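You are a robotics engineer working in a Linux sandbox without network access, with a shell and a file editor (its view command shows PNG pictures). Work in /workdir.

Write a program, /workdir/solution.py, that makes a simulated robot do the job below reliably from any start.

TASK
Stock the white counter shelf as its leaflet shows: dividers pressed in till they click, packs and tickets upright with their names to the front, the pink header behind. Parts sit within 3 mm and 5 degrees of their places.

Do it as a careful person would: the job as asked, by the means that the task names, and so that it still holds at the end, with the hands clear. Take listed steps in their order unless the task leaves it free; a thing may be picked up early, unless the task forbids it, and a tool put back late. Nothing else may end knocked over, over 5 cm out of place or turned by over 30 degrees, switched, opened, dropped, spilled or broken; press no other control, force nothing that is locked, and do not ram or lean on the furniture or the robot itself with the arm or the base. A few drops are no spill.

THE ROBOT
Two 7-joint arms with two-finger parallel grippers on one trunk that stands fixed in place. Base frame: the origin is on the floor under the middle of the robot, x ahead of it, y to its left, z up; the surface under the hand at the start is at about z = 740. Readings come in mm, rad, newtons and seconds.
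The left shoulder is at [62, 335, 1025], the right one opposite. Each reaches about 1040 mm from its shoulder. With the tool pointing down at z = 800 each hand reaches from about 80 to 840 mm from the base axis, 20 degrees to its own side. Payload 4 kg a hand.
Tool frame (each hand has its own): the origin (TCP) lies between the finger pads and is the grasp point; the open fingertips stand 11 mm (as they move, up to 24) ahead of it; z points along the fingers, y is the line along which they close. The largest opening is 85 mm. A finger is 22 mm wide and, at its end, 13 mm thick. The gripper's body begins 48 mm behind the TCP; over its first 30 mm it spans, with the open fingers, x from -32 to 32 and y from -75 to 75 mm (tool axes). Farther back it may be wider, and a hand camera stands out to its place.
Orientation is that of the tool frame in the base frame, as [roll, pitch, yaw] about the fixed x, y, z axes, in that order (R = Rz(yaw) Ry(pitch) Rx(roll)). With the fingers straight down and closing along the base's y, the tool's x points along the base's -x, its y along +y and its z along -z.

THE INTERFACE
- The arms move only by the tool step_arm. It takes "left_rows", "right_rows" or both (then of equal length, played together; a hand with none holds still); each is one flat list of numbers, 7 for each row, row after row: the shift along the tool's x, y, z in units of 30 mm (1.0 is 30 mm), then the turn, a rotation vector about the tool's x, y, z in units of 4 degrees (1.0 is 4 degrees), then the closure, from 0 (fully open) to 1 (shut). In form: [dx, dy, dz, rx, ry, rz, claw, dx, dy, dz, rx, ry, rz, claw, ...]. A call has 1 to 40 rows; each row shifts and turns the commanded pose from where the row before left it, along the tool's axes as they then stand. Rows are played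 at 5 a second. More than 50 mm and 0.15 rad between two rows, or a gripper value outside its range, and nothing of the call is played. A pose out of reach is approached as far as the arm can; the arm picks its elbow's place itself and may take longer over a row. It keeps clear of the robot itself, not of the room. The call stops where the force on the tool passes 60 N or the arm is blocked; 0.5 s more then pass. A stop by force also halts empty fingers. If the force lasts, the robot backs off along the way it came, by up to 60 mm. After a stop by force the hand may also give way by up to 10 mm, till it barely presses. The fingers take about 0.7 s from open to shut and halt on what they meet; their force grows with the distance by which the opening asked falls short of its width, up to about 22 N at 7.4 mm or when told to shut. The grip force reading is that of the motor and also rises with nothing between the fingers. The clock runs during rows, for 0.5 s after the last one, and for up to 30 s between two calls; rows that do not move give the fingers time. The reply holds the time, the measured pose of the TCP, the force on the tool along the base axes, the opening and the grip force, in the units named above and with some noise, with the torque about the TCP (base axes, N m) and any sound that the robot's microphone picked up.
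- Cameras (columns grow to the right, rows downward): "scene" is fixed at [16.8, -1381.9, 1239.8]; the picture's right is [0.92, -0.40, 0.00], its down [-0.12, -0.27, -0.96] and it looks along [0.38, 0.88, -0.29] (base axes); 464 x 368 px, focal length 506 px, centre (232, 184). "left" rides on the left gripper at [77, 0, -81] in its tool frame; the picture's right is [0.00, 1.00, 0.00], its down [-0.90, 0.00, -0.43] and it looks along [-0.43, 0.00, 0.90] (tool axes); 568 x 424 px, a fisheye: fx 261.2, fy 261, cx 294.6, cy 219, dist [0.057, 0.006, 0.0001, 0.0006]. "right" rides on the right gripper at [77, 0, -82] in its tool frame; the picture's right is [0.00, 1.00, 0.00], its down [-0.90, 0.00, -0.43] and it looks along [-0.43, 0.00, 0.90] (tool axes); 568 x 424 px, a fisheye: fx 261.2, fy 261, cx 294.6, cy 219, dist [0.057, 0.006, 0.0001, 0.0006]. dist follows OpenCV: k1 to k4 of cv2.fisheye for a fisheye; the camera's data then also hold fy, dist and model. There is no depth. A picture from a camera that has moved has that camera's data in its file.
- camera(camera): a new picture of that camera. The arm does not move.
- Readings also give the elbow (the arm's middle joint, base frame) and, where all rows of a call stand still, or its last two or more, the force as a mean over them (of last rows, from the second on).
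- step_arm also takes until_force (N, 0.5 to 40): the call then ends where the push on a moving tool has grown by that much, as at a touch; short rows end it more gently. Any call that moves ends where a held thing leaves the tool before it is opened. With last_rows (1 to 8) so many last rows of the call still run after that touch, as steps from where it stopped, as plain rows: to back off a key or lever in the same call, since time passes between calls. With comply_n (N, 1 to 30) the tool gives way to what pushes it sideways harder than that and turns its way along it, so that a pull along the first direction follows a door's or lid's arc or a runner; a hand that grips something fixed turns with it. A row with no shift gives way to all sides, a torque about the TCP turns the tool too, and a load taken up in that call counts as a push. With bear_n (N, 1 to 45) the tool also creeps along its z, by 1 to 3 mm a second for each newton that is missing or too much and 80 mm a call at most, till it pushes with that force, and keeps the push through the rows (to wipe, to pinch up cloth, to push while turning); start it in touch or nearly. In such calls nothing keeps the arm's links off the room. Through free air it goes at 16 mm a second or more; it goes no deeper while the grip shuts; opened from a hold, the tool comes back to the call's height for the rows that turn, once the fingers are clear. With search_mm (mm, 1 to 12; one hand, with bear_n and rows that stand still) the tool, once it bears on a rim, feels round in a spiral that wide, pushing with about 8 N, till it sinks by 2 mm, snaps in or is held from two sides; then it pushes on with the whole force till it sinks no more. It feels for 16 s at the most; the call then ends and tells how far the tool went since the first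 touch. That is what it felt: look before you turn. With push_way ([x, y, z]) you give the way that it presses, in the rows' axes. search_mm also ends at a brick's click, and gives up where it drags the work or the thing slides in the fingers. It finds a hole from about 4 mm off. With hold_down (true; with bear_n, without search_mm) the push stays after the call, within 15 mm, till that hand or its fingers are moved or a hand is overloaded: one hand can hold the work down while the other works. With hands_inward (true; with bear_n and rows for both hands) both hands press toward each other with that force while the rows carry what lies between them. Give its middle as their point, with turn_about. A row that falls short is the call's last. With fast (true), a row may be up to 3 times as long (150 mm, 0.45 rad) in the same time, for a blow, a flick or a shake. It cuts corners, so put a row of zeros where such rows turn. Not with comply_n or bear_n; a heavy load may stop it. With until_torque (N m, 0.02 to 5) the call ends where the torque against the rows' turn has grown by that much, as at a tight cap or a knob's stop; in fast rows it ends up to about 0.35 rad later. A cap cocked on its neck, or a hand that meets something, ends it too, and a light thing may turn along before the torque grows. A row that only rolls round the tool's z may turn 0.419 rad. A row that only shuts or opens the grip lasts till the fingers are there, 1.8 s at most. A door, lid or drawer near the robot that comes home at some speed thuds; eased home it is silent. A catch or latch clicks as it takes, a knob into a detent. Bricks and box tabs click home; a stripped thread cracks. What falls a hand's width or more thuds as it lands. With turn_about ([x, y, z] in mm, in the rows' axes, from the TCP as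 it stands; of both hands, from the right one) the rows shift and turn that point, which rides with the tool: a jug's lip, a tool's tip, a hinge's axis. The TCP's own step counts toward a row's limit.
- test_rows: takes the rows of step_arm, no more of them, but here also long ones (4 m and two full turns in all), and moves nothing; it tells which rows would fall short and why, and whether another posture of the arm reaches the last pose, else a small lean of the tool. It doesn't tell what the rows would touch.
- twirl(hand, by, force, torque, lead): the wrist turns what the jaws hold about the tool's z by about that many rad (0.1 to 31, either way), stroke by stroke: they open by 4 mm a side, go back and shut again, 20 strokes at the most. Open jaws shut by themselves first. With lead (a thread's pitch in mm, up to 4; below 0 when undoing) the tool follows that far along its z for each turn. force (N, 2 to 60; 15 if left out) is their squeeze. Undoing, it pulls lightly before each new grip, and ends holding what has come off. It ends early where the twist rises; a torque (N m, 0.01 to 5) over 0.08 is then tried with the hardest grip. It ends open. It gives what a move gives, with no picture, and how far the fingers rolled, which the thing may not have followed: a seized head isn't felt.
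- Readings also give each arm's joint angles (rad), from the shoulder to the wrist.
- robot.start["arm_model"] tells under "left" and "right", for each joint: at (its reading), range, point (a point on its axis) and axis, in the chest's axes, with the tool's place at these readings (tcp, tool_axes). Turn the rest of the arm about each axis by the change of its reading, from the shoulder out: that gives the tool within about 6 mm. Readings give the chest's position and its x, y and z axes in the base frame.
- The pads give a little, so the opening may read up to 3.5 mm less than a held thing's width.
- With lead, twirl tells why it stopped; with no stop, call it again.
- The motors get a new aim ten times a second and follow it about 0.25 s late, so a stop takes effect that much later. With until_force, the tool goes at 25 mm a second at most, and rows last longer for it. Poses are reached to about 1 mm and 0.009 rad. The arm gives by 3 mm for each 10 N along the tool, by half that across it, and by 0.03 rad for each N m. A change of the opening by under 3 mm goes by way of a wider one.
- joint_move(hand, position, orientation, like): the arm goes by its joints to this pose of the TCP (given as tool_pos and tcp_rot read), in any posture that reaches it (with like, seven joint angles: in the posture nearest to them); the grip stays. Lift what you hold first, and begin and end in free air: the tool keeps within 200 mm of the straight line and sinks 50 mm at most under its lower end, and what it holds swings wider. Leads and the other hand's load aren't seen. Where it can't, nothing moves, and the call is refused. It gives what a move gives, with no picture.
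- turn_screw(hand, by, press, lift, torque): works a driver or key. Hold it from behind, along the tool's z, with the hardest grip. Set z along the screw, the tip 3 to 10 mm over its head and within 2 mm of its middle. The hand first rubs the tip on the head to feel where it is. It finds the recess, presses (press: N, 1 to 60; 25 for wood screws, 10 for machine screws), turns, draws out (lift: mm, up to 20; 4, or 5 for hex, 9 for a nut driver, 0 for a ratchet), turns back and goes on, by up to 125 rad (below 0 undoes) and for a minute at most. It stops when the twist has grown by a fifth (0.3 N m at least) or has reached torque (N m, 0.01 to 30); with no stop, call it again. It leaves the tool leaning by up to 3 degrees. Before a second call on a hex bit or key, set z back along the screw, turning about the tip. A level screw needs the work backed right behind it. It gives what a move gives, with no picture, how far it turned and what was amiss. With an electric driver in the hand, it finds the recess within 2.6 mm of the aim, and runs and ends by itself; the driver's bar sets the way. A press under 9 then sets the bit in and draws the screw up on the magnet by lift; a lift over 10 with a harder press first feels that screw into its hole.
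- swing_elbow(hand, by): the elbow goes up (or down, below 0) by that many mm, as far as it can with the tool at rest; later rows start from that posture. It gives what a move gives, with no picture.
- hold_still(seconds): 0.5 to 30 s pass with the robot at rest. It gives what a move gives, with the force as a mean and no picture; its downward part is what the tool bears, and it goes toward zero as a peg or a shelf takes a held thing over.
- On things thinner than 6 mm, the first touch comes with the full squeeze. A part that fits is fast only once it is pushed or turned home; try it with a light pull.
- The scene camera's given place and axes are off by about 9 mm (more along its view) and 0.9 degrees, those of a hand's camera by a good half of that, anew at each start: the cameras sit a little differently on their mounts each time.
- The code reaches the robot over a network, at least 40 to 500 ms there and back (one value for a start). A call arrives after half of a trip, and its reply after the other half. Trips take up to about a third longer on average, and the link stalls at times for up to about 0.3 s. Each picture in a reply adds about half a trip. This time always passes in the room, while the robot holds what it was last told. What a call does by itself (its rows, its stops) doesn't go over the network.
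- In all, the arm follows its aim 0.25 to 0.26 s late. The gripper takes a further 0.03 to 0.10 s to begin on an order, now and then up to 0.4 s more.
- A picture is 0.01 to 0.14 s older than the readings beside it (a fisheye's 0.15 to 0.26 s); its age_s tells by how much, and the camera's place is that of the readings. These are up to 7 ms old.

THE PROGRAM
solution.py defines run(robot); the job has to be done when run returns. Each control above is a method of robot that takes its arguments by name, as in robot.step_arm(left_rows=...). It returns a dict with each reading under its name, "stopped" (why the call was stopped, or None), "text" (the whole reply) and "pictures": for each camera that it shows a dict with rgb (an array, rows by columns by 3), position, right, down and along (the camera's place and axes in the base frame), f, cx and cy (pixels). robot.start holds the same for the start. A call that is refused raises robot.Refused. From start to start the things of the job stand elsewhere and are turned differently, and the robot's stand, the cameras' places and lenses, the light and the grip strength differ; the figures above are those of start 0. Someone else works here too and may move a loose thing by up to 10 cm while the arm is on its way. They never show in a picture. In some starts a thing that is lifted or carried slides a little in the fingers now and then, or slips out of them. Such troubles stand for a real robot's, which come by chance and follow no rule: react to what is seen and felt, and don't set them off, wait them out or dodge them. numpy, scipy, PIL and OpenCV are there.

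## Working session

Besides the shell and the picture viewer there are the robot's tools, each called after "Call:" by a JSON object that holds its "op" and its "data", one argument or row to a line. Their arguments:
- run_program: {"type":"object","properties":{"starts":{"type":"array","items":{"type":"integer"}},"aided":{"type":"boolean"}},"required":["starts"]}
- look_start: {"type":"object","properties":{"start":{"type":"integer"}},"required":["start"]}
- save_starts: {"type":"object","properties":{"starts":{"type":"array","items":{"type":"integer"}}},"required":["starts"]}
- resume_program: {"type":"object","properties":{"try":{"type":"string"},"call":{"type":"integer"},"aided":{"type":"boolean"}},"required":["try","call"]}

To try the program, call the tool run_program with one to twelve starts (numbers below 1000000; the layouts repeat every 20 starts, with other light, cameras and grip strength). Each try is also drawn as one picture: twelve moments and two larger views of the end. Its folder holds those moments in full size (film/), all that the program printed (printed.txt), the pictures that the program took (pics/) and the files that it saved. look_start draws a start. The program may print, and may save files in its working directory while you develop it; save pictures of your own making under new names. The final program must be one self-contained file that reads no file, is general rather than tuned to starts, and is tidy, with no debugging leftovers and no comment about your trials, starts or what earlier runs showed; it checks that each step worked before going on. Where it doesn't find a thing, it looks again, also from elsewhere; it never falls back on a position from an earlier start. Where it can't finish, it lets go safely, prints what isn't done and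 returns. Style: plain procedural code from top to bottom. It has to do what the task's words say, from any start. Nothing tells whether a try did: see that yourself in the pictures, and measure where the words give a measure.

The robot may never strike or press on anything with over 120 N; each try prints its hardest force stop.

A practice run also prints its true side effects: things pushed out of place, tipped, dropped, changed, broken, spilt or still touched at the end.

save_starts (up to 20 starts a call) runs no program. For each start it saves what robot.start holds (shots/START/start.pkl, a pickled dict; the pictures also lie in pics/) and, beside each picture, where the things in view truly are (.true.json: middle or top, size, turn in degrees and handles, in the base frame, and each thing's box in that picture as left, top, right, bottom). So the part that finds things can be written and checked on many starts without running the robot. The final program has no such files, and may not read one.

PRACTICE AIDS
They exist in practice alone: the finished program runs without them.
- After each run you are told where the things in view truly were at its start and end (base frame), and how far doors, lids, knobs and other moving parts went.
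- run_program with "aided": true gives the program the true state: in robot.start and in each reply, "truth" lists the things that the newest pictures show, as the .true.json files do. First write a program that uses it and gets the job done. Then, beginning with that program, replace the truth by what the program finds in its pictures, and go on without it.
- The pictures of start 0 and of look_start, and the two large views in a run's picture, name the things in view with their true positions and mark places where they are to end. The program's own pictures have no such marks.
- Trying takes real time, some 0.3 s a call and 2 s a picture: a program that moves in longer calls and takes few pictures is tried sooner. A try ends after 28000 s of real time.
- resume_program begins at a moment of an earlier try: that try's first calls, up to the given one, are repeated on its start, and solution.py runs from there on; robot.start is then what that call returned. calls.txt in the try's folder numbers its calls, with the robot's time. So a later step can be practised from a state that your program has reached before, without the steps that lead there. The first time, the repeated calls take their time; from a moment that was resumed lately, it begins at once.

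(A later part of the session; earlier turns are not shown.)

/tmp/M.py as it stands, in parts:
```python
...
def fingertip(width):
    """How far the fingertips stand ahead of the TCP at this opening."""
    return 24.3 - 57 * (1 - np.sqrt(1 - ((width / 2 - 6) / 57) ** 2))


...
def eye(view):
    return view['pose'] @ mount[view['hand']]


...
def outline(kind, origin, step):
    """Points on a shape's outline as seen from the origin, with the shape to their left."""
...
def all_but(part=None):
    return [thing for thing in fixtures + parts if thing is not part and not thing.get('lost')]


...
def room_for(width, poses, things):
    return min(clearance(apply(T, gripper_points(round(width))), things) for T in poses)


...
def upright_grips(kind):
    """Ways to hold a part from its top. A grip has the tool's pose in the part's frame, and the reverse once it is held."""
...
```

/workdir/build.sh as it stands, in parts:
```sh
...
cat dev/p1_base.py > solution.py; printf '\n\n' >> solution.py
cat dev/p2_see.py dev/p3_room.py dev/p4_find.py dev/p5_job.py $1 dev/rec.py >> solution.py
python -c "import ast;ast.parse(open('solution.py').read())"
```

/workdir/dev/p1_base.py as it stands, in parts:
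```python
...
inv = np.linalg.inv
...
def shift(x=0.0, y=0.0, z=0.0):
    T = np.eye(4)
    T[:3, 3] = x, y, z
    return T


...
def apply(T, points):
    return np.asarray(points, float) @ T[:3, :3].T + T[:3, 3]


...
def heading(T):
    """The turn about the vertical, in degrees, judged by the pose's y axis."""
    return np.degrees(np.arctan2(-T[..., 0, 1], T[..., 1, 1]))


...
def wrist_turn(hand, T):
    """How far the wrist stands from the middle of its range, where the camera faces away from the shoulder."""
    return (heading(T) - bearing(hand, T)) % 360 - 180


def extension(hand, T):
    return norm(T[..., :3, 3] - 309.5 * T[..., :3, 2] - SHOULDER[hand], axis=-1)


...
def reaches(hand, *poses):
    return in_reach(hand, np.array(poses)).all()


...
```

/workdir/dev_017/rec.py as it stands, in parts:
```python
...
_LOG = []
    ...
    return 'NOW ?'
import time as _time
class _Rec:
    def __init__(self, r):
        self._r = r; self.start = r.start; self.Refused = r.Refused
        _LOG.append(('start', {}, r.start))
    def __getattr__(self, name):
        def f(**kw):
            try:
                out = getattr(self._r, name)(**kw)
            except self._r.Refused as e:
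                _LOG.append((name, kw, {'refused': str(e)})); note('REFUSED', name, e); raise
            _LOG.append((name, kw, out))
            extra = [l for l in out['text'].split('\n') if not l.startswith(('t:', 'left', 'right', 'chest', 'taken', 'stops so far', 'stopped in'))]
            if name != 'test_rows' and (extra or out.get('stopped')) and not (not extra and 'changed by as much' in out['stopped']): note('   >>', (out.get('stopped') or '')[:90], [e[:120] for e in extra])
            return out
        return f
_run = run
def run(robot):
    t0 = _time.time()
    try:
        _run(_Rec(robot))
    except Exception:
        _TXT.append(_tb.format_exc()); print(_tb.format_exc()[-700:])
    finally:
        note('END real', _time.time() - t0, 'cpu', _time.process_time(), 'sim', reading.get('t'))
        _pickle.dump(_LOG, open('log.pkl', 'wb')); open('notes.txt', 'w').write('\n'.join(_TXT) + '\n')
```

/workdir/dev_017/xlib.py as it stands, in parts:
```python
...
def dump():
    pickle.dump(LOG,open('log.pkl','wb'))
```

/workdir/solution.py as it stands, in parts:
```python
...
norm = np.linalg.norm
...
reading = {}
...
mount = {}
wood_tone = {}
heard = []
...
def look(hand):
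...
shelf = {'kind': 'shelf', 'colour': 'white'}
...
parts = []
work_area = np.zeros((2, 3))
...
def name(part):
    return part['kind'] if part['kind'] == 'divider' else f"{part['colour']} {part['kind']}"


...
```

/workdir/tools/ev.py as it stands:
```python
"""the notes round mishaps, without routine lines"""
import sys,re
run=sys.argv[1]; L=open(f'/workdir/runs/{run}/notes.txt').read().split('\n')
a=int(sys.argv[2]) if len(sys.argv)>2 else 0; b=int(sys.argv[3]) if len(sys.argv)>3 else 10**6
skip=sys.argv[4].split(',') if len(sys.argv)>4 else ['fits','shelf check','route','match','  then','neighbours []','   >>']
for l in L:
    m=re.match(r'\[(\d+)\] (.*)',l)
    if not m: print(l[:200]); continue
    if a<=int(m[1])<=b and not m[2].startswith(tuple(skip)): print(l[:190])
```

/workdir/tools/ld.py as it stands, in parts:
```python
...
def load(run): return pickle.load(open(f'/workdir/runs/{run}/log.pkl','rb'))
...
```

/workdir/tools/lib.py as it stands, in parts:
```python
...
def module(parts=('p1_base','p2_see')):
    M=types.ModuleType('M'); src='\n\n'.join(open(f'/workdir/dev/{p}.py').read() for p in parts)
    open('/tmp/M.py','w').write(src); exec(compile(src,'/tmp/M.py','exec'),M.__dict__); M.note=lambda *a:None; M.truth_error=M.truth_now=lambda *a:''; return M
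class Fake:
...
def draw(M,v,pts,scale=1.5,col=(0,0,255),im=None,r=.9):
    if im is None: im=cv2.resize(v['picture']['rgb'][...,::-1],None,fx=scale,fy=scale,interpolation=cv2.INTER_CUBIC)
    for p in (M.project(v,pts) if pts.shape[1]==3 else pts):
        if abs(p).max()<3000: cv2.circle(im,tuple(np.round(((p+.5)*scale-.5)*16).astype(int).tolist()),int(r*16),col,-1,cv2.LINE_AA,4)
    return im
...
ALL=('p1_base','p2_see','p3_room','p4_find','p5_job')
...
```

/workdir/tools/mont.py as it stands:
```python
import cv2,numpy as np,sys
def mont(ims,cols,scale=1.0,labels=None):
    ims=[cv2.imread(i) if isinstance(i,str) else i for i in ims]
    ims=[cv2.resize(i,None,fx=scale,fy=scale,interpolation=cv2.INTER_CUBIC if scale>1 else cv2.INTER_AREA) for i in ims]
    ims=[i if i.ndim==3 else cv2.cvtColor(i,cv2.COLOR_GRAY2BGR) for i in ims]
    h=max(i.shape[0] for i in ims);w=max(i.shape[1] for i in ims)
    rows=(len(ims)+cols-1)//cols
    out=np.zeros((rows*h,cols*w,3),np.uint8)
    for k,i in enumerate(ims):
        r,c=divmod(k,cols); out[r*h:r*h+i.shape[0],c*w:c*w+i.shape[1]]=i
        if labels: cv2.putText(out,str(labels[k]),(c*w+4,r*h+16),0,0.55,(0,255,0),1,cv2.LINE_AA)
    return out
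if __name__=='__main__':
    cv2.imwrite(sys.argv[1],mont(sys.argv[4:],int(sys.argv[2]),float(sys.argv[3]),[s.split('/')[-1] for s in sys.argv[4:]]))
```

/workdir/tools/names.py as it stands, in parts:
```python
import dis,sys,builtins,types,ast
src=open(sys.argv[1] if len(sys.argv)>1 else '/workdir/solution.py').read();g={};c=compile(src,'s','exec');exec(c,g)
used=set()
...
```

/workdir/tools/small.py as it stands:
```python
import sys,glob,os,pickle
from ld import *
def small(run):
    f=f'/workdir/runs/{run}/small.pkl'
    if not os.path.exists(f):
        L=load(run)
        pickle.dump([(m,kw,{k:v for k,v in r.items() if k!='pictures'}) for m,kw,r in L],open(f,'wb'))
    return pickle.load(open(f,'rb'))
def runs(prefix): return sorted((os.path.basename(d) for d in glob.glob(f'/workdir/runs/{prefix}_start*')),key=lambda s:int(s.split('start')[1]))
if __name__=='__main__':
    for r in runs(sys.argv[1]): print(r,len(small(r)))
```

```bash
cd /workdir; cat tools/t24.py; cat tools/ld.py; python tools/ev.py 021_start3 495 605; diff <(sed -n '/^def upright_grips/,/^def best_fit/p' dev_017/p5_job.py) <(sed -n '/^def upright_grips/,/^def best_fit/p' dev/p5_job.py) | grep '^<' | cut -c1-200
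```

```text
"""offline survey on recorded views"""
from lib import *
import time
M=module(ALL);N=[];M.note=lambda *a:N.append(a)
for run in sys.argv[1:]:
    M.parts.clear()
    L,V,S=state(M,run)
    P=[p for p in (tpart(M,t) for t in all_truth(L[:59])) if p]
    W=V[10:27];areas=[W[:4],W[4:8],W[8:11],W[11:14],W[14:17]]
    assert [v['hand'] for v in W[3:5]]==['left','right']
    out=[];t0=time.time()
    for kind,colour in M.STOCK:
        part={'kind':kind,'colour':colour,'place':None,'hand':None,'done':False}
        m,part['pose']=M.find_standing(part,areas,0)
        c=[x for x in P if x['kind']==kind and (x['colour']==colour or kind=='ticket')]
        D=min([M.inv(x['pose'])@part['pose'] for x in c],key=lambda D:np.linalg.norm(D[:3,3]))
        e=np.linalg.norm(D[:2,3]);h=M.heading(D);h=(h+90)%180-90 if kind in('divider','header') else h
        out.append('%s%s%.0f'%(colour[:2],kind[0].upper(),100*m)+(' !%.1f/%.0f'%(e,h) if e>2.5 or abs(h)>3.5 else ''))
        M.parts.append(part);M.fixtures.extend(M.rack_for(part,part['pose']))
    M.read_cards(areas)
    ok=all(p['colour']==min([x for x in P if x['kind']=='ticket'],key=lambda x:M.apart(x['pose'],p['pose'])[0])['colour'] for p in M.parts if p['kind']=='ticket')
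    print(run,' '.join(out),'tickets',ok,round(time.time()-t0),flush=True)
    pickle.dump([{k:v for k,v in p.items()} for p in M.parts],open(f'/workdir/runs/{run}/parts.pkl','wb'))
import pickle,numpy as np
def load(run): return pickle.load(open(f'/workdir/runs/{run}/log.pkl','rb'))
def pics(L):
    out=[]
    for i,(m,kw,r) in enumerate(L):
        if m=='camera': out.append((i,kw['camera'],r['pictures'][kw['camera']],r))
    return out
[496] measure white pack [-1.01, -1.18, 0.0] [0.0, 0.0, -0.64] 0.74 TRUE T[-1.0, -0.7, 0.2] y-0 t0
[499] hover blue ticket [-0.01, 0.25, 0.0] -0.21 1.0 0.7 T[-1.2, 0.1, 0.0] y-0 t0
[501] closed blue ticket right [-0.06, -0.5, 0.5] 55.9 [0.2, 1.0, 2.5]
[501] PRACTICE DROP blue ticket 27 [501.71, -192.28, 804.0]
[502] MISHAP practice drop
[503] DROPPED blue ticket [501.44, -193.71, 800.28] 0.0 NOW [469.0, -192.0, 741.0] yaw -89.0 tilt 90
[514] again blue ticket [468.52, -193.09, 740.89] -111.45 86.18 0.82 T[-1.1, 0.1, -0.5] y22 t90
[519] dragged blue ticket [-22.34, 8.78, 0.0] [-0.32, -0.21, -0.41] [-21.6, 9.4, -0.2] [0.3, 0.2, 3.1] NOW [453.0, -185.0, 741.0] yaw -89.0 tilt 90
[529] again blue ticket [452.49, -185.59, 741.7] -91.48 84.55 0.89 T[-0.6, -0.7, 0.4] y2 t90
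[533] hover blue ticket [-2.44, -0.14, 1.37] 0.0 0.8 0.97 T[1.8, -0.6, -0.9] y2 t90
[535] closed blue ticket left [-1.05, -0.1, 2.33] 35.8 [-0.8, 0.7, 5.9]
[539] meeting [436.56, -20.0, 850.0] 0 [0.0, -3.5, 27.0] 42.26 52.02
[544] closed blue ticket right [0.17, -0.2, -0.11] 55.9 [2.4, -1.9, 0.4]
[560] mouth blue ticket 0 0 0.61 [-0.09, 1.77, 0.61] [0.9, -0.1, 0.9] T[0.1, -0.5, 0.0] y-0 t0
[568] measure blue ticket [0.41, -0.4, -0.0] [-1.1, 0.0, 0.21] 0.9100000262260437 TRUE T[0.1, -0.5, 0.0] y-0 t0
[568] MISHAP no hand can take the white ticket
[578] neighbours [('black ticket', np.float64(0.6), [1.1, 2.5])]
[578] again white ticket [336.54, -3.02, 766.0] -89.88 0.0 0.78 T[-1.0, 0.5, 0.0] y-0 t0
[578] MISHAP no hand can take the white ticket
[587] neighbours [('black ticket', np.float64(0.59), [0.6, 1.9])]
[587] again white ticket [337.14, -3.02, 765.93] -89.89 0.0 0.85 T[-1.0, -0.1, 0.1] y-0 t0
[587] MISHAP no hand can take the white ticket
[587] MISHAP no hand can take the black ticket
[596] neighbours [('white ticket', np.float64(0.91), [0.4, 0.2]), ('yellow ticket', np.float64(0.93), [0.2, 0.7])]
[596] again black ticket [336.55, 72.04, 766.0] -89.6 0.0 0.69 T[-1.0, 0.5, 0.0] y-0 t0
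[599] hover black ticket [0.41, 0.14, 0.0] -0.39 0.79 0.67 T[-1.4, 0.3, 0.0] y-0 t0
[601] closed black ticket right [-0.21, 0.07, -0.0] 56.0 [0.2, -0.8, 2.8]
[601] PRACTICE DROP black ticket 31 [466.37, -224.59, 804.0]
[602] MISHAP practice drop
[603] DROPPED black ticket [492.52, -270.85, 802.69] 0.0 NOW [439.0, -176.0, 758.0] yaw -89.0 tilt 0

<     """Ways to take a fallen part across its height, rather with an upright tool, to which the part then turns.
<     along = np.cross(up, [0, 0, 1])
<     for k, frame in enumerate([inv(pose) @ levelled(pose), np.eye(4)]):
<                           'slack': (4 + lean_of(pose) / 4) * (thickness < 10), 'cost': 0.2 * i + 0.6 * (spare < 12) + 1.5 * k})
< def choose_grip(hand, part, pose, goals, offsets):
<     """The grip with enough room that this hand can take in this pose and bring to one of the goals, with that goal."""
<     kind, others, best, best_score = part['kind'], all_but(part), None, 0
<         T, ends = pose @ grip['pose'], [(goal, goal @ inv(grip['held'])) for goal in goals]
<         ends = [(goal, end) for goal, end in ends if reaches(hand, end, shift(z=30) @ end)]
<         if ends and tilt(T) > 125 and reaches(hand, T, T @ shift(z=-HOVER[kind])):
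<             goal, end = min(ends, key=lambda end: abs(wrist_turn(hand, end[1]) - wrist_turn(hand, T)))
<             wrists = abs(wrist_turn(hand, T)) + abs(wrist_turn(hand, end))
<             score = min(room, 4) + 0.02 * min(room, 30) + 5 - grip['cost'] - 0.002 * wrists - 2 * failures
<             if room > -2 and score > best_score:
<                 best, best_score = (grip, goal), score
<     return best
```

```bash
cd /workdir; python - <<'E'
s=open('dev/rec.py').read()
s=s.replace("""            _LOG.append((name, kw, out))
""","""            _LOG.append((name, kw, out))
""")
s=s.replace("""        def f(**kw):
""","""        def f(**kw):
            _STATES.append(_snapshot())
""")
s=s.replace("import time as _time\n","""import time as _time
_STATES = []
def _snapshot():
    return dict(parts=[{k: (list(v) if isinstance(v, list) else v) for k, v in p.items()} for p in parts], shelf=shelf.get('pose'),
                fixtures=[dict(f) for f in fixtures[2:]], mount=dict(mount), wood_tone=dict(wood_tone), work_area=work_area.copy(),
                asked_opening=dict(asked_opening), heard=list(heard[-60:]), wound_up=set(globals().get('wound_up', ())))
""")
s=s.replace("""_pickle.dump(_LOG, open('log.pkl', 'wb'));""","""_pickle.dump(_LOG, open('log.pkl', 'wb')); _pickle.dump(_STATES, open('states.pkl', 'wb'));""")
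open('dev/rec.py','w').write(s)
E
cat > tools/replay.py <<'E'
"""replays a run's own program on its recorded replies and saves the state before each call"""
import sys,pickle,types,numpy as np
run=sys.argv[1];d=f'/workdir/runs/{run}/'
L=pickle.load(open(d+'log.pkl','rb'))
M=types.ModuleType('M');exec(compile(open(d+'solution.py').read(),d+'solution.py','exec'),M.__dict__)
rec=open('/workdir/dev/rec.py').read();exec(rec[rec.index('_STATES = []'):rec.index('class _Rec')],M.__dict__)
class Refused(Exception): pass
class End(BaseException): pass
class R:
    start=L[0][2];i=0
    def __getattr__(s,n):
        def f(**kw):
            M._STATES.append(M._snapshot());R.i+=1
            if R.i>=len(L): raise End()
            m,k,r=L[R.i]
            if m!=n: print('diverged',R.i,m,n);raise End()
            if 'refused' in r: raise Refused(r['refused'])
            return r
        return f
R.Refused=Refused
try: M._run(R())
except End: pass
print(run,R.i,len(L));pickle.dump(M._STATES,open(d+'states.pkl','wb'))
E
cat >> tools/lib.py <<'E'
_C={}
def at(M,run,i,pictures=True):
    """sets M to the state after call i of a run (as it was just before call i+1); gives the log"""
    if _C.get('run')!=run:
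        _C.clear();_C.update(run=run,S=pickle.load(open(f'/workdir/runs/{run}/states.pkl','rb')),L=load(run))
    S,L=_C['S'][min(i,len(_C['S'])-1)],_C['L']
    M.parts[:]=[{k:(list(v) if isinstance(v,list) else v) for k,v in p.items()} for p in S['parts']];M.shelf['pose']=S['shelf'];M.fixtures[1:]=[M.shelf]+[dict(f) for f in S['fixtures']]
    M.mount.update(S['mount']);M.wood_tone.update(S['wood_tone']);M.work_area[:]=S['work_area'];M.asked_opening.update(S['asked_opening']);M.heard[:]=S['heard']
    for m,k,r in L[max(0,i-6):i+1]:
        if 'right_tool_pos' in r: M.reading.update(r)
    return L
def views(M,L,a,b):
    V=[]
    for i in range(max(0,a-4),b+1):
        m,kw,r=L[i]
        if 'right_tool_pos' in r: M.reading.update(r)
        if m=='camera' and i>=a: M.robot=Fake(r);v=M.look(kw['camera']);v['i']=i;v['truth']=r.get('truth');V.append(v)
    return V
def part_of(M,name,near=None):
    c=[p for p in M.parts if M.name(p)==name]
    return c[0] if near is None else min(c,key=lambda p:np.linalg.norm(p['pose'][:2,3]-near))
E
cd tools; export OMP_NUM_THREADS=1 OPENBLAS_NUM_THREADS=1; (python replay.py 021_start3; python replay.py 021_start1) & (python replay.py 021_start11; python replay.py 021_start0); wait
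```

```text
Trying again: practice drop.
Trying again: practice drop.
Trying again: practice drop.
Trying again: practice drop.
Trying again: the part slipped out of the fingers.
Trying again: practice drop.
Trying again: practice drop.
Trying again: no hand can take the white ticket.
Trying again: no hand can take the white ticket.
Trying again: no hand can take the white ticket.
Trying again: no hand can take the black ticket.
Trying again: practice drop.
Trying again: the black ticket is not seen in its place.
Trying again: the black ticket is not where it was.
Trying again: no hand can take the black ticket.
Trying again: no hand can take the black ticket.
Trying again: the part slipped out of the fingers.
Trying again: practice drop.
Trying again: the part slipped out of the fingers.
Not done: white pack, black ticket
021_start3 1256 1257
Trying again: practice drop.
Trying again: practice drop.
Trying again: the part slipped out of the fingers.
Trying again: practice drop.
Trying again: the left hand fell short.
Trying again: the part slipped out of the fingers.
Trying again: practice drop.
Trying again: practice drop.
Trying again: the yellow pack is not where it was.
Trying again: the yellow pack was not found.
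Trying again: the yellow pack was not found.
Trying again: practice drop.
Trying again: practice drop.
Trying again: the yellow pack was not found.
Trying again: the yellow pack was not found.
Trying again: the yellow pack was not found.
Trying again: no hand can take the black ticket.
Trying again: no hand can take the black ticket.
Trying again: no hand can take the black ticket.
Trying again: no hand can take the yellow ticket.
Trying again: the yellow ticket is not seen in its place.
Trying again: the yellow ticket was not found.
Trying again: the yellow ticket was not found.
Trying again: no hand can take the yellow ticket.
Trying again: the fingers missed the yellow ticket.
Not done: yellow pack, yellow ticket
021_start11 1212 1213
Trying again: practice drop.
Trying again: practice drop.
Trying again: the divider does not stand where it should.
Trying again: the divider does not stand where it should.
Trying again: practice drop.
Trying again: practice drop.
Trying again: practice drop.
The shelf is stocked.
021_start1 709 710
Trying again: practice drop.
Trying again: the divider does not stand where it should.
Trying again: the divider does not stand where it should.
Trying again: practice drop.
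Trying again: practice drop.
Trying again: practice drop.
Trying again: practice drop.
Trying again: practice drop.
Trying again: practice drop.
Trying again: practice drop.
Trying again: no hand can take the pink header.
Trying again: no hand can take the pink header.
Trying again: no hand can take the pink header.
Trying again: no hand can take the pink header.
Trying again: no hand can take the pink header.
Trying again: the black ticket is not seen in its place.
Trying again: the black ticket is not seen in its place.
Trying again: the black ticket is not seen in its place.
Not done: pink header, black ticket
021_start0 858 859
```

```bash
cd /workdir/tools; cat > t30.py <<'E'
from lib import *
M=module(ALL)
for run,i,nm in (('021_start3',568,'white ticket'),('021_start3',587,'white ticket'),('021_start11',917,'black ticket'),('021_start11',936,'yellow ticket')):
    L=at(M,run,i);p=part_of(M,nm)
    print(run,i,[(M.name(q),q['pose'][:3,3].round(1).tolist(),round(float(M.heading(q['pose'])),1)) for q in M.parts if q['kind']=='ticket'])
    for g in M.upright_grips('ticket'):
        T=p['pose']@g['pose']
        rooms={}
        for o in M.all_but(p):
            r=min(M.room_for(w,[T@M.shift(z=-M.fingertip(w)+M.fingertip(g['opening']))],[o]) for w in (g['opening'],g['width']))
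            if r<5: rooms[o['colour']+o['kind']]=round(r,1)
        print('  ',g['pose'][:3,3],M.reaches('right',T,T@M.shift(z=-36)),round(M.extension('right',T)),round(M.wrist_turn('right',T)),rooms)
E
python t30.py
```

```text
021_start3 568 [('white ticket', [336.5, -2.7, 766.0], -90.0), ('blue ticket', [502.1, -193.3, 769.0], -88.6), ('black ticket', [336.6, 48.1, 766.0], -87.4), ('yellow ticket', [336.4, 147.0, 766.0], -90.5)]
   [ 0.  -3.5 18. ] True 434 129 {'blackticket': np.float64(-3.6)}
   [ 0.  -3.5 18. ] True 434 -51 {'blackticket': np.float64(-3.6)}
   [ 0.  -3.5 27. ] True 436 129 {'blackticket': np.float64(-3.6)}
   [ 0.  -3.5 27. ] True 436 -51 {'blackticket': np.float64(-3.6)}
   [ 0. -8. 18.] True 431 129 {'blackticket': np.float64(-2.6)}
   [ 0. -8. 18.] True 431 -51 {'blackticket': np.float64(-2.6)}
021_start3 587 [('white ticket', [337.1, -3.0, 765.9], -89.9), ('blue ticket', [502.1, -193.3, 769.0], -88.6), ('black ticket', [336.6, 48.1, 766.0], -87.4), ('yellow ticket', [336.4, 147.0, 766.0], -90.5)]
   [ 0.  -3.5 18. ] True 434 129 {'blackticket': np.float64(-3.1)}
   [ 0.  -3.5 18. ] True 434 -51 {'blackticket': np.float64(-3.1)}
   [ 0.  -3.5 27. ] True 436 129 {'blackticket': np.float64(-3.1)}
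   [ 0.  -3.5 27. ] True 436 -51 {'blackticket': np.float64(-3.1)}
   [ 0. -8. 18.] True 432 129 {'blackticket': np.float64(-2.2)}
   [ 0. -8. 18.] True 432 -51 {'blackticket': np.float64(-2.2)}
021_start11 917 [('blue ticket', [435.1, -246.8, 769.0], -89.3), ('white ticket', [433.5, -55.3, 769.0], -89.2), ('black ticket', [287.3, 22.7, 766.0], -90.5), ('yellow ticket', [285.1, 80.4, 766.0], -89.3)]
   [ 0.  -3.5 18. ] True 426 121 {'yellowticket': np.float64(-3.4)}
   [ 0.  -3.5 18. ] True 426 -59 {'yellowticket': np.float64(-3.4)}
   [ 0.  -3.5 27. ] True 428 121 {'yellowticket': np.float64(-3.4)}
   [ 0.  -3.5 27. ] True 428 -59 {'yellowticket': np.float64(-3.4)}
   [ 0. -8. 18.] True 424 121 {'yellowticket': np.float64(-4.4)}
   [ 0. -8. 18.] True 424 -59 {'yellowticket': np.float64(-4.4)}
021_start11 936 [('blue ticket', [435.1, -246.8, 769.0], -89.3), ('white ticket', [433.5, -55.3, 769.0], -89.2), ('black ticket', [289.2, 23.1, 766.0], -86.6), ('yellow ticket', [285.1, 80.4, 766.0], -89.3)]
   [ 0.  -3.5 18. ] True 475 119 {'blackticket': np.float64(-4.1)}
   [ 0.  -3.5 18. ] True 475 -61 {'blackticket': np.float64(-4.1)}
   [ 0.  -3.5 27. ] True 476 119 {'blackticket': np.float64(-4.1)}
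   [ 0.  -3.5 27. ] True 476 -61 {'blackticket': np.float64(-4.1)}
   [ 0. -8. 18.] True 473 118 {'blackticket': np.float64(-4.3)}
   [ 0. -8. 18.] True 473 -62 {'blackticket': np.float64(-4.3)}
```

```bash
cd /workdir/tools; grep -h "match mixed ticket" ../runs/021_start*/notes.txt | cut -c1-170; cat > t31.py <<'E'
from lib import *
M=module(ALL)
ims=[]
for run in ('021_start3','021_start11'):
    L=at(M,run,62);V=[v for v in views(M,L,0,60)][24:27]
    for v in V:
        im=None
        for p in M.parts:
            if p['kind']=='ticket':
                pts,_=M.outline('ticket',M.apply(M.inv(p['pose']),M.eye(v)[:3,3]),4);im=draw(M,v,M.apply(p['pose'],pts),scale=1.2,im=im)
        ims.append(im)
cv2.imwrite('/workdir/view/a.png',np.vstack([np.hstack(ims[:3]),np.hstack(ims[3:])]))
E
python t31.py
```

```text
[60] match mixed ticket False [287.26, -76.8, 766.0] -89.61 0.0 0.88 0.97 [2.25, 1.65, 2.24, 1.64]
[60] match mixed ticket False [287.17, -1.56, 766.0] -89.7 0.0 0.87 0.98 [2.25, 1.64]
[60] match mixed ticket False [286.51, 74.27, 766.0] -89.79 0.0 0.65 0.78 [1.75, 1.16, 1.82, 1.23]
[60] match mixed ticket False [287.02, 148.31, 766.0] -90.1 0.0 0.5 0.87 [1.77, 1.18, 1.76, 1.17]
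[59] match mixed ticket False [286.63, 47.1, 766.0] -89.83 0.0 0.85 0.93 [2.18, 1.58, 2.11, 1.51]
[59] match mixed ticket False [286.97, -28.3, 766.0] -89.55 0.0 0.82 0.94 [2.16, 1.54, 1.84, 1.24]
[59] match mixed ticket False [285.56, 122.6, 766.0] -89.52 0.0 0.72 0.73 [1.82, 1.24, 1.85, 1.27]
[59] match mixed ticket False [286.51, 197.02, 766.0] -90.1 0.0 0.74 0.95 [2.09, 1.51, 2.09, 1.5]
[61] match mixed ticket False [287.69, -127.45, 766.0] -89.5 0.0 0.77 0.84 [2.01, 1.42, 2.0, 1.41]
[61] match mixed ticket False [284.99, -51.74, 766.0] -90.4 0.0 0.74 0.52 [1.65, 1.07]
[61] match mixed ticket False [287.25, 22.68, 766.0] -90.51 0.0 0.58 0.82 [1.8, 1.21, 1.44, 0.88]
[61] match mixed ticket False [285.15, 80.45, 766.0] -89.31 0.0 0.45 0.65 [1.47, 0.88, 1.5, 0.84]
[59] match mixed ticket False [336.51, -2.66, 766.0] -90.03 0.0 0.81 0.86 [2.07, 1.46, 2.05, 1.48]
[59] match mixed ticket False [336.68, -78.2, 766.0] -89.46 0.0 0.83 0.87 [2.1, 1.53, 2.03, 1.46]
[59] match mixed ticket False [336.63, 48.09, 766.0] -87.44 0.0 0.54 0.63 [1.52, 1.09, 1.58, 1.01]
[59] match mixed ticket False [336.41, 147.03, 766.0] -90.5 0.0 0.54 0.85 [1.79, 1.19, 1.77, 1.17]Traceback (most recent call last):
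  File "/workdir/tools/t31.py", line 12, in <module>
    cv2.imwrite('/workdir/view/a.png',np.vstack([np.hstack(ims[:3]),np.hstack(ims[3:])]))
                                      ~~~~~~~~~^^^^^^^^^^^^^^^^^^^^^^^^^^^^^^^^^^^^^^^^^
    return _nx.concatenate(arrs, 0, dtype=dtype, casting=casting)
           ~~~~~~~~~~~~~~~^^^^^^^^^^^^^^^^^^^^^^^^^^^^^^^^^^^^^^^
ValueError: all the input array dimensions except for the concatenation axis must match exactly, but along dimension 1, the array at index 0 has size 2046 and the array at index 1 has size 1364
```

View /workdir/view/a.png

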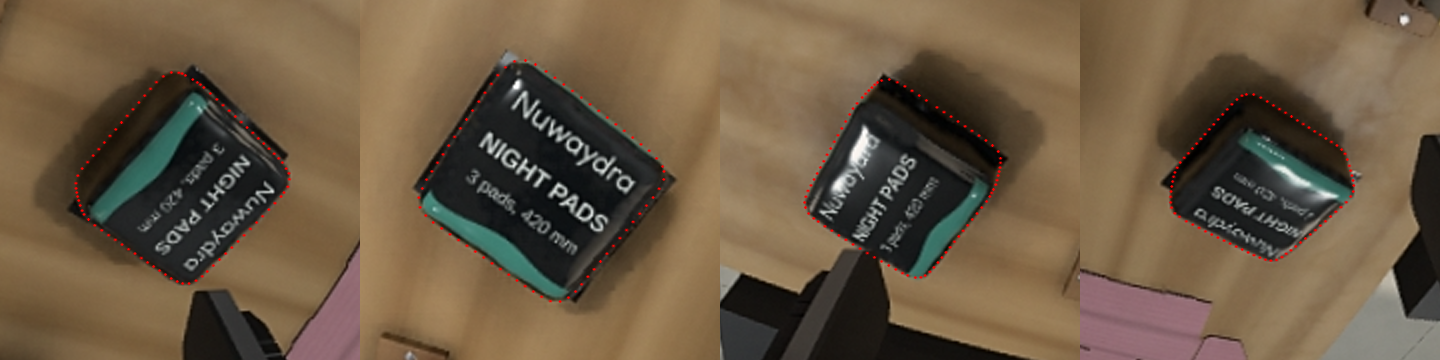

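```bash
cd /workdir/tools; sed -i 's/views(M,L,0,60)\]\[24:27\]/views(M,L,0,61)][24:27]/; s/V=\[v for v in views(M,L,0,61)\]\[24:27\]/V=views(M,L,0,61)[24:27];print([v["i"] for v in V])/' t31.py; python t31.py
```

```text
[55, 57, 59]
[57, 59, 61]
```

View /workdir/view/a.png

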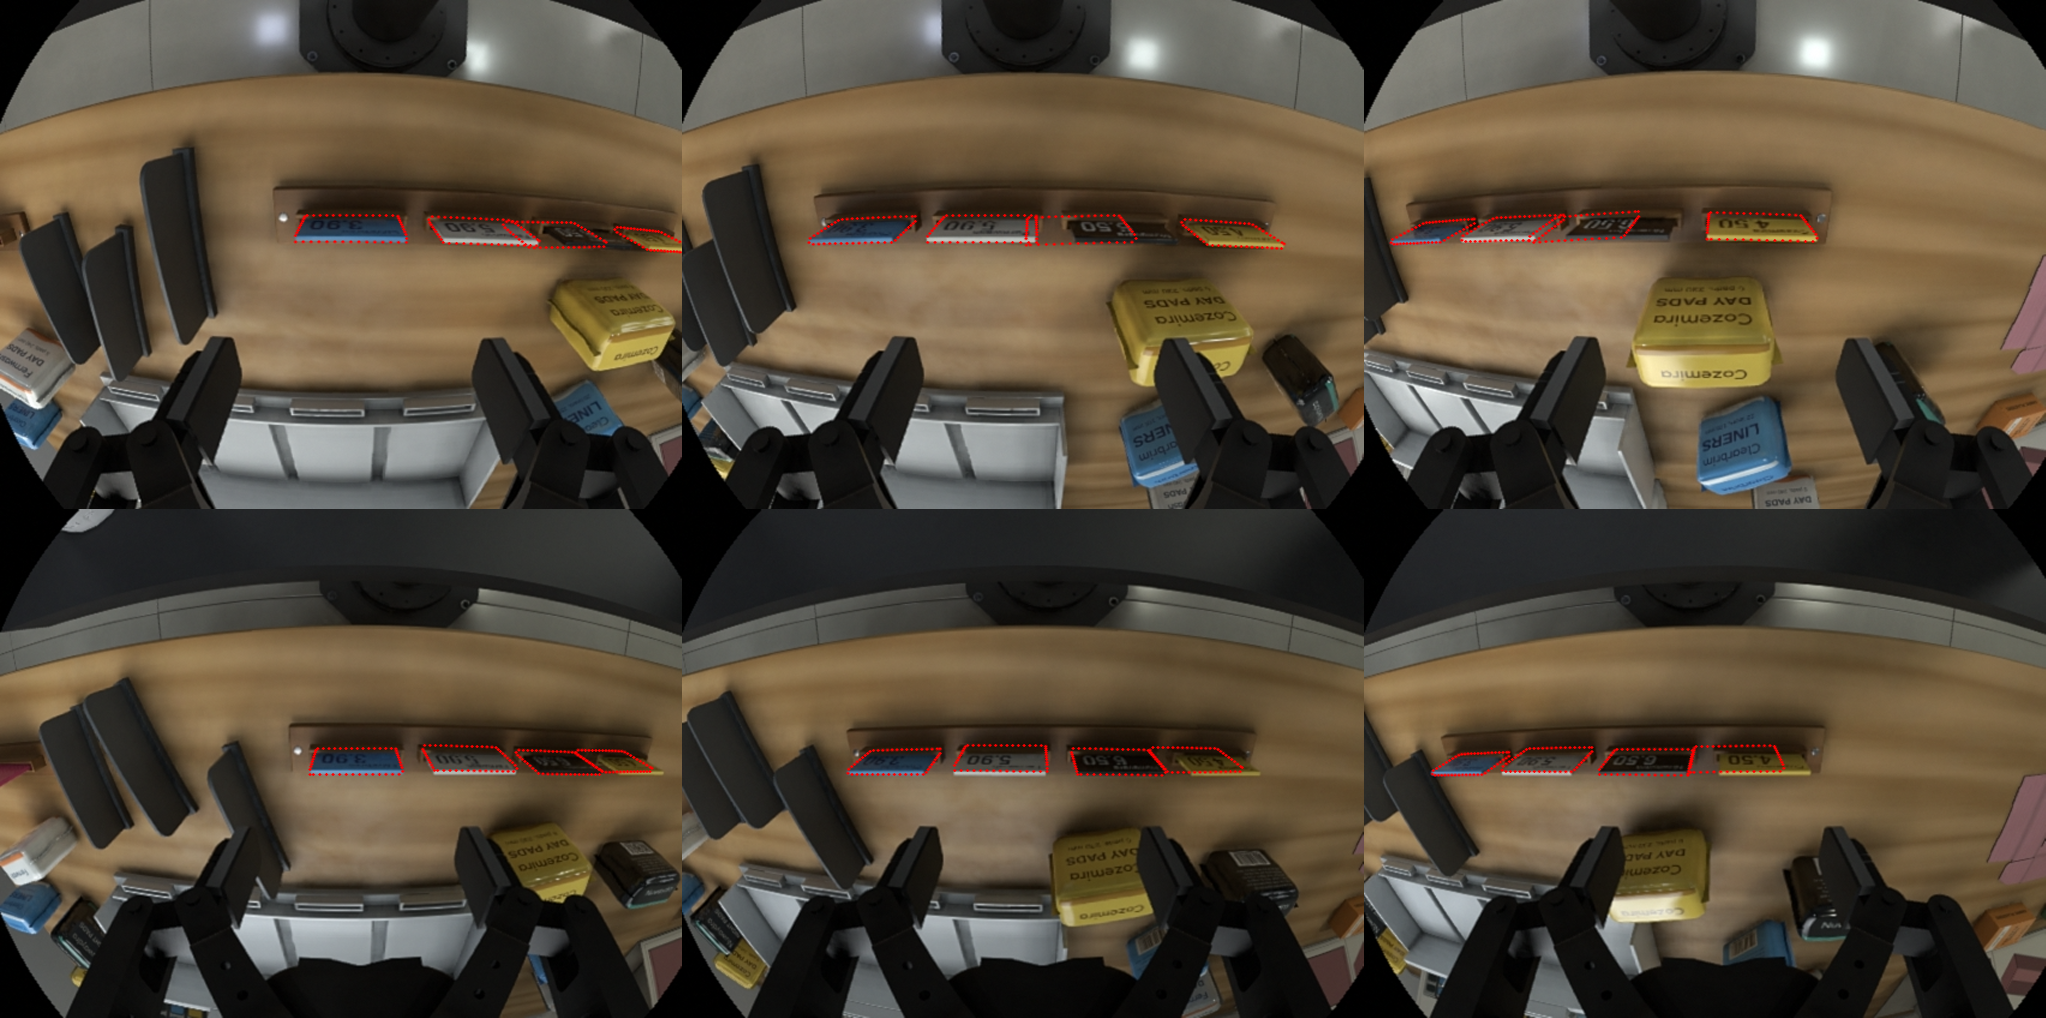

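```bash
cd /workdir; python tools/ev.py 021_start3 623 668 "fits,shelf check,route,match"; echo; python tools/ev.py 021_start3 740 892 "fits,shelf check,match,  then"; echo; python tools/ev.py 021_start11 340 425 "fits,shelf check,  then"
```

```text
[623] again black ticket [439.05, -175.81, 753.92] -89.7 0.0 0.57 T[0.2, -0.1, 4.1] y1 t0
[626] hover black ticket [0.07, -2.9, 0.0] 0.48 0.78 0.96 T[0.1, 2.8, 4.1] y0 t0
[632] closed black ticket right [0.25, -0.25, -0.02] 56.0 [0.4, -1.4, 0.1]
[639] mouth black ticket 0 0 7.02 [-0.26, 0.66, 7.02] [0.4, -0.1, 0.5] T[-0.8, 3.6, 11.0] y-0 t0
[640]    >> stopped in row 3 (right hand): it sank and bears again, or is held from two sides; the com ['the right tool went since the first touch: [-3.8, 0.5, -11.0]']
[640]   then -4.18 [-0.92, -2.89, -4.17] T[-0.9, -0.4, 0.0] y-0 t0
[644] mouth black ticket 0 -1 6.82 [-0.08, 2.76, 6.82] [-0.6, -1.1, 0.5] T[0.2, 5.6, 11.0] y-0 t0
[645]    >> stopped in row 3 (right hand): it sank and bears again, or is held from two sides; the com ['the right tool went since the first touch: [1.0, -1.0, -5.8]']
[645]   then 1.12 [0.75, 3.71, 1.14] T[1.3, 6.6, 5.0] y-0 t0
[651] measure black ticket [-0.41, 0.19, -0.0] [-0.57, 0.0, -0.72] 0.20999999344348907 TRUE T[1.5, 6.5, 0.0] y-0 t0
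[651] MISHAP the black ticket is not seen in its place
[654] hover yellow ticket [0.43, 0.22, 0.0] 0.48 1.0 0.67 T[-1.4, 0.4, 0.0] y0 t0
[657] closed yellow ticket right [0.03, -0.4, 0.1] 56.0 [0.7, -0.5, 0.3]
[662] mouth yellow ticket 0 0 0.4 [0.32, -0.04, 0.42] [0.3, -0.2, 0.3] T[0.4, 0.4, 0.0] y-0 t0
[662]   then 0.4 [0.32, -0.04, 0.42] T[0.4, 0.4, 0.0] y-0 t0
[668] measure yellow ticket [0.72, 0.17, -0.0] [-1.08, 0.0, 0.08] 0.8999999761581421 TRUE T[0.4, 0.5, 0.0] y-0 t0


[742] measure white ticket [0.66, -0.2, -0.0] [-1.19, -0.0, -0.1] 0.8899999856948853 TRUE T[0.4, 0.5, 0.0] y-0 t0
[746] hover pink header [-0.04, -0.1, 0.0] -0.0 1.0 0.98 T[-0.3, 0.2, 0.0] y-0 t0
[748] closed pink header right [-0.39, 0.35, 0.1] 3.9 [0.6, -0.3, 0.1]
[748] route pink header [472.35, -211.88] 42.0 109.5 109.5
[749]    >> stopped in row 24 (right hand): the held thing left the tool; the commanded pose is now th []
[749] MISHAP the part slipped out of the fingers
[750] DROPPED pink header [471.72, -212.31, 821.9] 0.1 NOW [466.0, -222.0, 771.0] yaw -90.0 tilt 0
[761] neighbours [('black ticket', np.float64(0.76), [1.0, 0.2])]
[761] again pink header [465.98, -222.47, 770.58] -90.22 0.0 0.96 T[-0.5, 0.0, 0.4] y0 t0
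[764] hover pink header [0.26, 0.51, -0.0] -0.3 0.77 0.94 T[-0.7, -0.5, 0.4] y1 t0
[766] closed pink header right [0.17, 0.48, -0.58] 3.9 [0.4, -0.3, -1.2]
[766] route pink header [501.33, -197.02] 65.0199966430664 109.5 109.5
[766] PRACTICE DROP pink header 15 [501.33, -197.02, 840.16]
[767] MISHAP practice drop
[768] DROPPED pink header [501.09, -196.45, 864.98] 0.0 NOW [461.0, -198.0, 748.0] yaw -85.0 tilt 100
[778] neighbours [('black ticket', np.float64(0.71), [0.9, 1.5])]
[778] again pink header [460.83, -198.43, 747.59] 93.82 99.45 0.95 T[-0.4, 0.4, -0.3] y1 t100
[783] hover pink header [-1.59, 0.16, 0.91] 0.01 0.99 0.99 T[1.2, 0.2, -1.2] y1 t100
[786] closed pink header left [-0.18, -0.19, 1.49] 62.5 [-3.9, 1.1, 9.2]
[786] route pink header [443.37, -182.16] 65.0199966430664 40.0 40.0
[787]    >> stopped in row 22 (left hand): the held thing left the tool; the commanded pose is now the []
[787] MISHAP the part slipped out of the fingers
[803] neighbours [('black ticket', np.float64(0.75), [1.4, 0.3])]
[803] again pink header [463.7, -165.19, 741.94] -90.8 86.8 0.89 T[-0.2, 0.0, 0.7] y1 t90
[808] dragged pink header [-34.36, 20.48, 0.0] [-0.4, -1.21, -0.68] [-34.1, 21.2, -0.1] [-0.1, -0.2, 2.8] NOW [430.0, -143.0, 742.0] yaw -86.0 tilt 90
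[818] neighbours []
[818] again pink header [429.14, -143.6, 741.78] -96.5 89.24 0.94 T[-0.6, 0.2, 0.1] y10 t90
[822] hover pink header [-2.05, -0.02, 1.12] -0.0 1.0 1.0 T[1.4, 0.2, -1.0] y11 t90
[825] closed pink header left [0.18, 1.26, 0.96] 62.1 [-0.9, -0.4, 5.4]
[825] route pink header [428.36, -142.91] 40.0 40.0 40.0
[829] meeting [436.33, -20.0, 850.0] 0 [0.0, 0.0, 24.0] 46.76 -38.56
[833] closed pink header right [-0.1, 0.43, -0.66] 4.1 [0.3, -1.7, 0.2]
[839] route pink header [436.49, -37.07] 109.5 109.5 109.5
[850] mouth pink header 0 0 0.16 [0.27, 0.01, 0.16] [0.3, 0.0, 1.4] T[0.8, 0.3, 0.0] y-0 t0
[858] measure pink header [0.53, 0.36, -0.0] [0.41, 0.0, -0.07] 0.9200000166893005 TRUE T[1.3, 0.2, 0.0] y-0 t0
[866] measure white pack [-0.07, -0.44, 0.0] [0.0, 0.0, 0.18] 0.9 TRUE T[-0.1, -0.2, 0.2] y-0 t0
[866] measure yellow pack [-0.52, -1.03, 0.0] [0.0, 0.0, 0.88] 0.88 TRUE T[-0.1, -1.0, 0.2] y-0 t0
[866] measure blue pack [-0.14, 0.82, 0.0] [0.0, 0.0, -0.38] 0.87 TRUE T[-1.0, 1.2, 0.2] y-0 t0
[866] measure black pack [-1.79, -0.78, 0.0] [0.0, 0.0, -0.03] 0.8 TRUE T[-1.1, -0.6, 0.2] y-0 t0
[866] measure white pack [-1.21, 1.71, 0.0] [0.0, 0.0, 5.67] 0.55 TRUE T[-7.0, 6.9, 0.2] y7 t0
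[870] measure white pack [-2.31, 1.21, 0.0] [0.0, 0.0, 6.09] 0.52 TRUE T[-7.0, 6.9, 0.2] y7 t0
[877] dragged white pack [-1.52, -2.34, 0.0] [0.73, 0.04, -0.38] [-1.5, -2.0, 0.1] [0.1, 0.3, 3.5] NOW [550.0, 5.0, 796.0] yaw -82.0 tilt 0
[882] measure white pack [-1.28, 5.29, 0.0] [0.0, 0.0, 6.48] 0.68 TRUE T[-5.1, 5.9, 0.2] y7 t0
[890] dragged white pack [-6.86, -1.41, 0.0] [-0.47, -0.11, -0.18] [-5.9, -0.6, -0.3] [1.1, -0.7, 2.8] NOW [544.0, 4.0, 796.0] yaw -82.0 tilt 0


[340] closed yellow pack right [-0.33, 0.05, -0.75] 43.7 [0.7, 0.4, 0.2]
[340] route yellow pack [391.65, -138.8] 40.0 46.0 46.0
[340] PRACTICE DROP yellow pack 12 [389.78, -118.16, 815.87]
[341] MISHAP practice drop
[342] DROPPED yellow pack [391.26, -136.14, 816.15] 0.0 NOW [350.0, -88.0, 762.0] yaw -89.0 tilt 90
[353] neighbours [('blue ticket', np.float64(0.88), [0.6, 0.2])]
[353] match yellow pack False [335.12, -89.12, 775.75] 92.02 0.0 0.55 0.4 [0.88, 0.91, 0.97, 0.88]
[353] match yellow pack False [350.28, -88.15, 762.0] 90.31 90.0 0.78 0.78 [1.64, 1.63, 1.52, 1.62, 1.43, 1.21, 1.06, 1.2]
[353] match yellow pack True [349.61, -88.33, 762.09] 130.54 93.75 0.75 0.56 [1.66, 1.65, 1.55, 1.65, 1.73, 1.31, 1.18, 1.3]
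[353] again yellow pack [350.28, -88.15, 762.0] 90.31 90.0 0.78 T[0.1, 0.0, -0.3] y1 t90
[357] hover yellow pack [-1.24, 0.0, 0.17] -0.0 0.86 0.78 T[1.4, 0.0, -0.5] y1 t90
[363] closed yellow pack left [-0.62, 0.38, -0.05] 71.6 [-0.7, -0.7, 0.1]
[363] route yellow pack [377.21, -35.6] 40.0 78.0 78.0
[367] meeting [420.0, -20.0, 850.0] 0 [-18.0, 0.0, 38.0] -138.03 -40.53
[373] closed yellow pack right [-0.09, -0.19, -0.07] 43.4 [-0.4, 0.0, 0.6]
[377] REFUSED joint_move it found no way there; nothing moved
[380] route yellow pack [377.21, -20.86] 46.0 40.0 40.0
[388] set down True [1.33, 0.95, 0.43] T[1.9, 1.1, 0.2] y-0 t180
[401] neighbours [('blue pack', np.float64(0.85), [1.5, 0.1]), ('black pack', np.float64(0.81), [1.8, 0.2]), ('black ticket', np.float64(0.61), [1.5, 2.3])]
[401] match yellow pack False [408.33, 54.12, 775.75] -179.6 0.0 0.77 0.62 [1.37, 1.39, 1.37, 1.39]
[401] match yellow pack False [408.4, 55.73, 782.0] 178.03 90.0 0.77 0.38 [1.04, 1.17, 1.09, 1.06, 1.04, 1.17, 1.1, 1.05]
[401] match yellow pack True [406.68, 53.92, 775.3] -179.73 89.97 0.79 0.68 [1.36, 1.37, 1.42, 1.41, 1.36, 1.37, 1.4, 1.41]
[401] again yellow pack [408.33, 54.12, 775.75] -179.6 0.0 0.69 T[0.3, 0.1, 0.2] y-0 t180
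[404] hover yellow pack [-0.5, -0.13, 0.0] -0.34 0.58 0.86 T[0.8, 0.3, 0.2] y-0 t180
[408] closed yellow pack right [0.32, -0.35, -0.15] 43.2 [0.6, -0.2, 0.3]
[408] route yellow pack [377.21, -20.86] 40.0 46.0 46.0
[418] set down True [-0.66, -1.06, 6.6] T[0.7, -1.0, 0.2] y1 t180
[424] pushed yellow pack False [1.74, -0.75, -0.48] T[0.8, -1.0, 0.2] y-0 t180
```

```bash
cd /workdir/tools; cat > t32.py <<'E'
"""when did things move"""
from lib import *
run,word,a,b=sys.argv[1],sys.argv[2],int(sys.argv[3]),int(sys.argv[4])
L=load(run);last=None
for i in range(a,b):
    m,kw,r=L[i]
    c=sorted((tuple(t['centre']),t['yaw'],t['tilt']) for t in r.get('truth',[]) if word in t['name'])
    if c and c!=last: print(i,m,c);last=c
E
python t32.py 021_start3 "white travel" 490 870; cat h2.py; python small.py 021 >/dev/null; python h2.py 021_start11 362 381 left
```

```text
490 step_arm [((538.0, 1.0, 796.0), -89.0, 0), ((602.0, 1.0, 796.0), -89.0, 0)]
491 step_arm [((544.0, 1.0, 796.0), -89.0, 0), ((602.0, 1.0, 796.0), -89.0, 0)]
828 step_arm [((551.0, 7.0, 796.0), -82.0, 0), ((602.0, 1.0, 796.0), -89.0, 0)]
import sys
from small import *
def show(run,a,b,h):
    L=small(run)
    for i in range(a,b):
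        m,kw,r=L[i]
        if m=='camera': print(i,'cam',kw['camera']);continue
        print(i,m,{k:(len(v)//7 if k.endswith('rows') else v) for k,v in kw.items()},r.get(h+'_tool_pos'),r.get(h+'_tcp_rot'),r.get(h+'_joint angles'),r.get('stopped'),[l[:200] for l in r.get('text','').split('\n') if not l.startswith(('t:','left','right','chest','taken','stops so'))])
if __name__=='__main__': show(sys.argv[1],int(sys.argv[2]),int(sys.argv[3]),sys.argv[4])
362 step_arm {'left_rows': 3} [350.8, -64.0, 776.4] [3.136, 0.003, -1.569] [1.649, 1.44, 1.651, 1.714, 1.716, -1.637, -1.497] None []
363 step_arm {'left_rows': 2} [350.7, -63.9, 776.6] [3.136, 0.003, -1.569] [1.651, 1.44, 1.653, 1.716, 1.716, -1.637, -1.497] None []
364 step_arm {'left_rows': 30} [421.1, 4.6, 864.6] [3.136, 0.003, -1.569] [1.456, 1.285, 1.74, 1.658, 1.876, -1.712, -1.325] None []
365 test_rows {'left_rows': 8} None None None None ['every row is in reach']
366 step_arm {'left_rows': 36} [445.1, -9.3, 859.7] [-2.356, 0.0, -3.138] [1.066, 1.07, 1.281, 2.03, 1.414, -1.719, 0.887] None []
367 test_rows {'right_rows': 12} None None None None ['every row is in reach']
368 step_arm {'right_rows': 2} [445.1, -9.3, 859.7] [-2.356, 0.0, -3.138] [1.066, 1.07, 1.281, 2.03, 1.414, -1.719, 0.887] None []
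369 step_arm {'right_rows': 35} [445.3, -9.4, 859.5] [-2.356, 0.0, -3.138] [1.065, 1.07, 1.279, 2.03, 1.414, -1.717, 0.887] None []
370 step_arm {'right_rows': 22, 'until_force': 5} [445.3, -9.4, 859.4] [-2.356, 0.0, -3.138] [1.065, 1.07, 1.279, 2.03, 1.414, -1.717, 0.887] None []
371 step_arm {'right_rows': 3} [445.3, -9.4, 859.5] [-2.356, 0.0, -3.138] [1.065, 1.07, 1.279, 2.03, 1.414, -1.717, 0.887] None []
372 step_arm {'right_rows': 3} [445.3, -9.4, 859.5] [-2.356, 0.0, -3.138] [1.065, 1.07, 1.279, 2.03, 1.414, -1.717, 0.887] None []
373 step_arm {'right_rows': 2} [445.3, -9.3, 859.5] [-2.358, 0.0, -3.138] [1.065, 1.068, 1.279, 2.028, 1.415, -1.717, 0.885] None []
374 step_arm {'left_rows': 2} [445.3, -9.3, 859.6] [-2.356, 0.0, -3.138] [1.065, 1.068, 1.279, 2.028, 1.415, -1.717, 0.885] None []
375 step_arm {'left_rows': 11} [444.0, 47.2, 915.5] [-2.354, 0.0, -3.138] [0.97, 0.902, 1.325, 2.039, 1.625, -1.726, 0.929] None []
376 step_arm {'left_rows': 28} [331.2, 429.9, 1021.0] [-3.14, 0.002, -2.182] [0.864, 0.723, 2.072, 1.981, 2.52, -1.562, 0.384] None []
377 joint_move {'hand': 'left', 'position': [330.0, 430.0, 1020.0], 'like': [0.0, 0.3, -0.3, 1.65, 0.1, 1.25, 2.4], 'orientation': [-3.141592653589793, 0.0, -2.181661564992912]} None None None None ['']
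378 step_arm {'left_rows': 3} [331.1, 429.8, 1020.0] [-3.14, 0.002, -2.182] [0.864, 0.724, 2.07, 1.984, 2.519, -1.559, 0.384] None []
379 step_arm {'left_rows': 3} [329.6, 430.7, 1019.7] [-3.14, 0.002, -2.182] [0.864, 0.723, 2.073, 1.986, 2.522, -1.557, 0.387] None []
380 step_arm {'right_rows': 16} [329.1, 430.5, 1019.6] [-3.142, -0.004, -2.182] [0.86, 0.721, 2.068, 1.984, 2.524, -1.56, 0.386] None []
```

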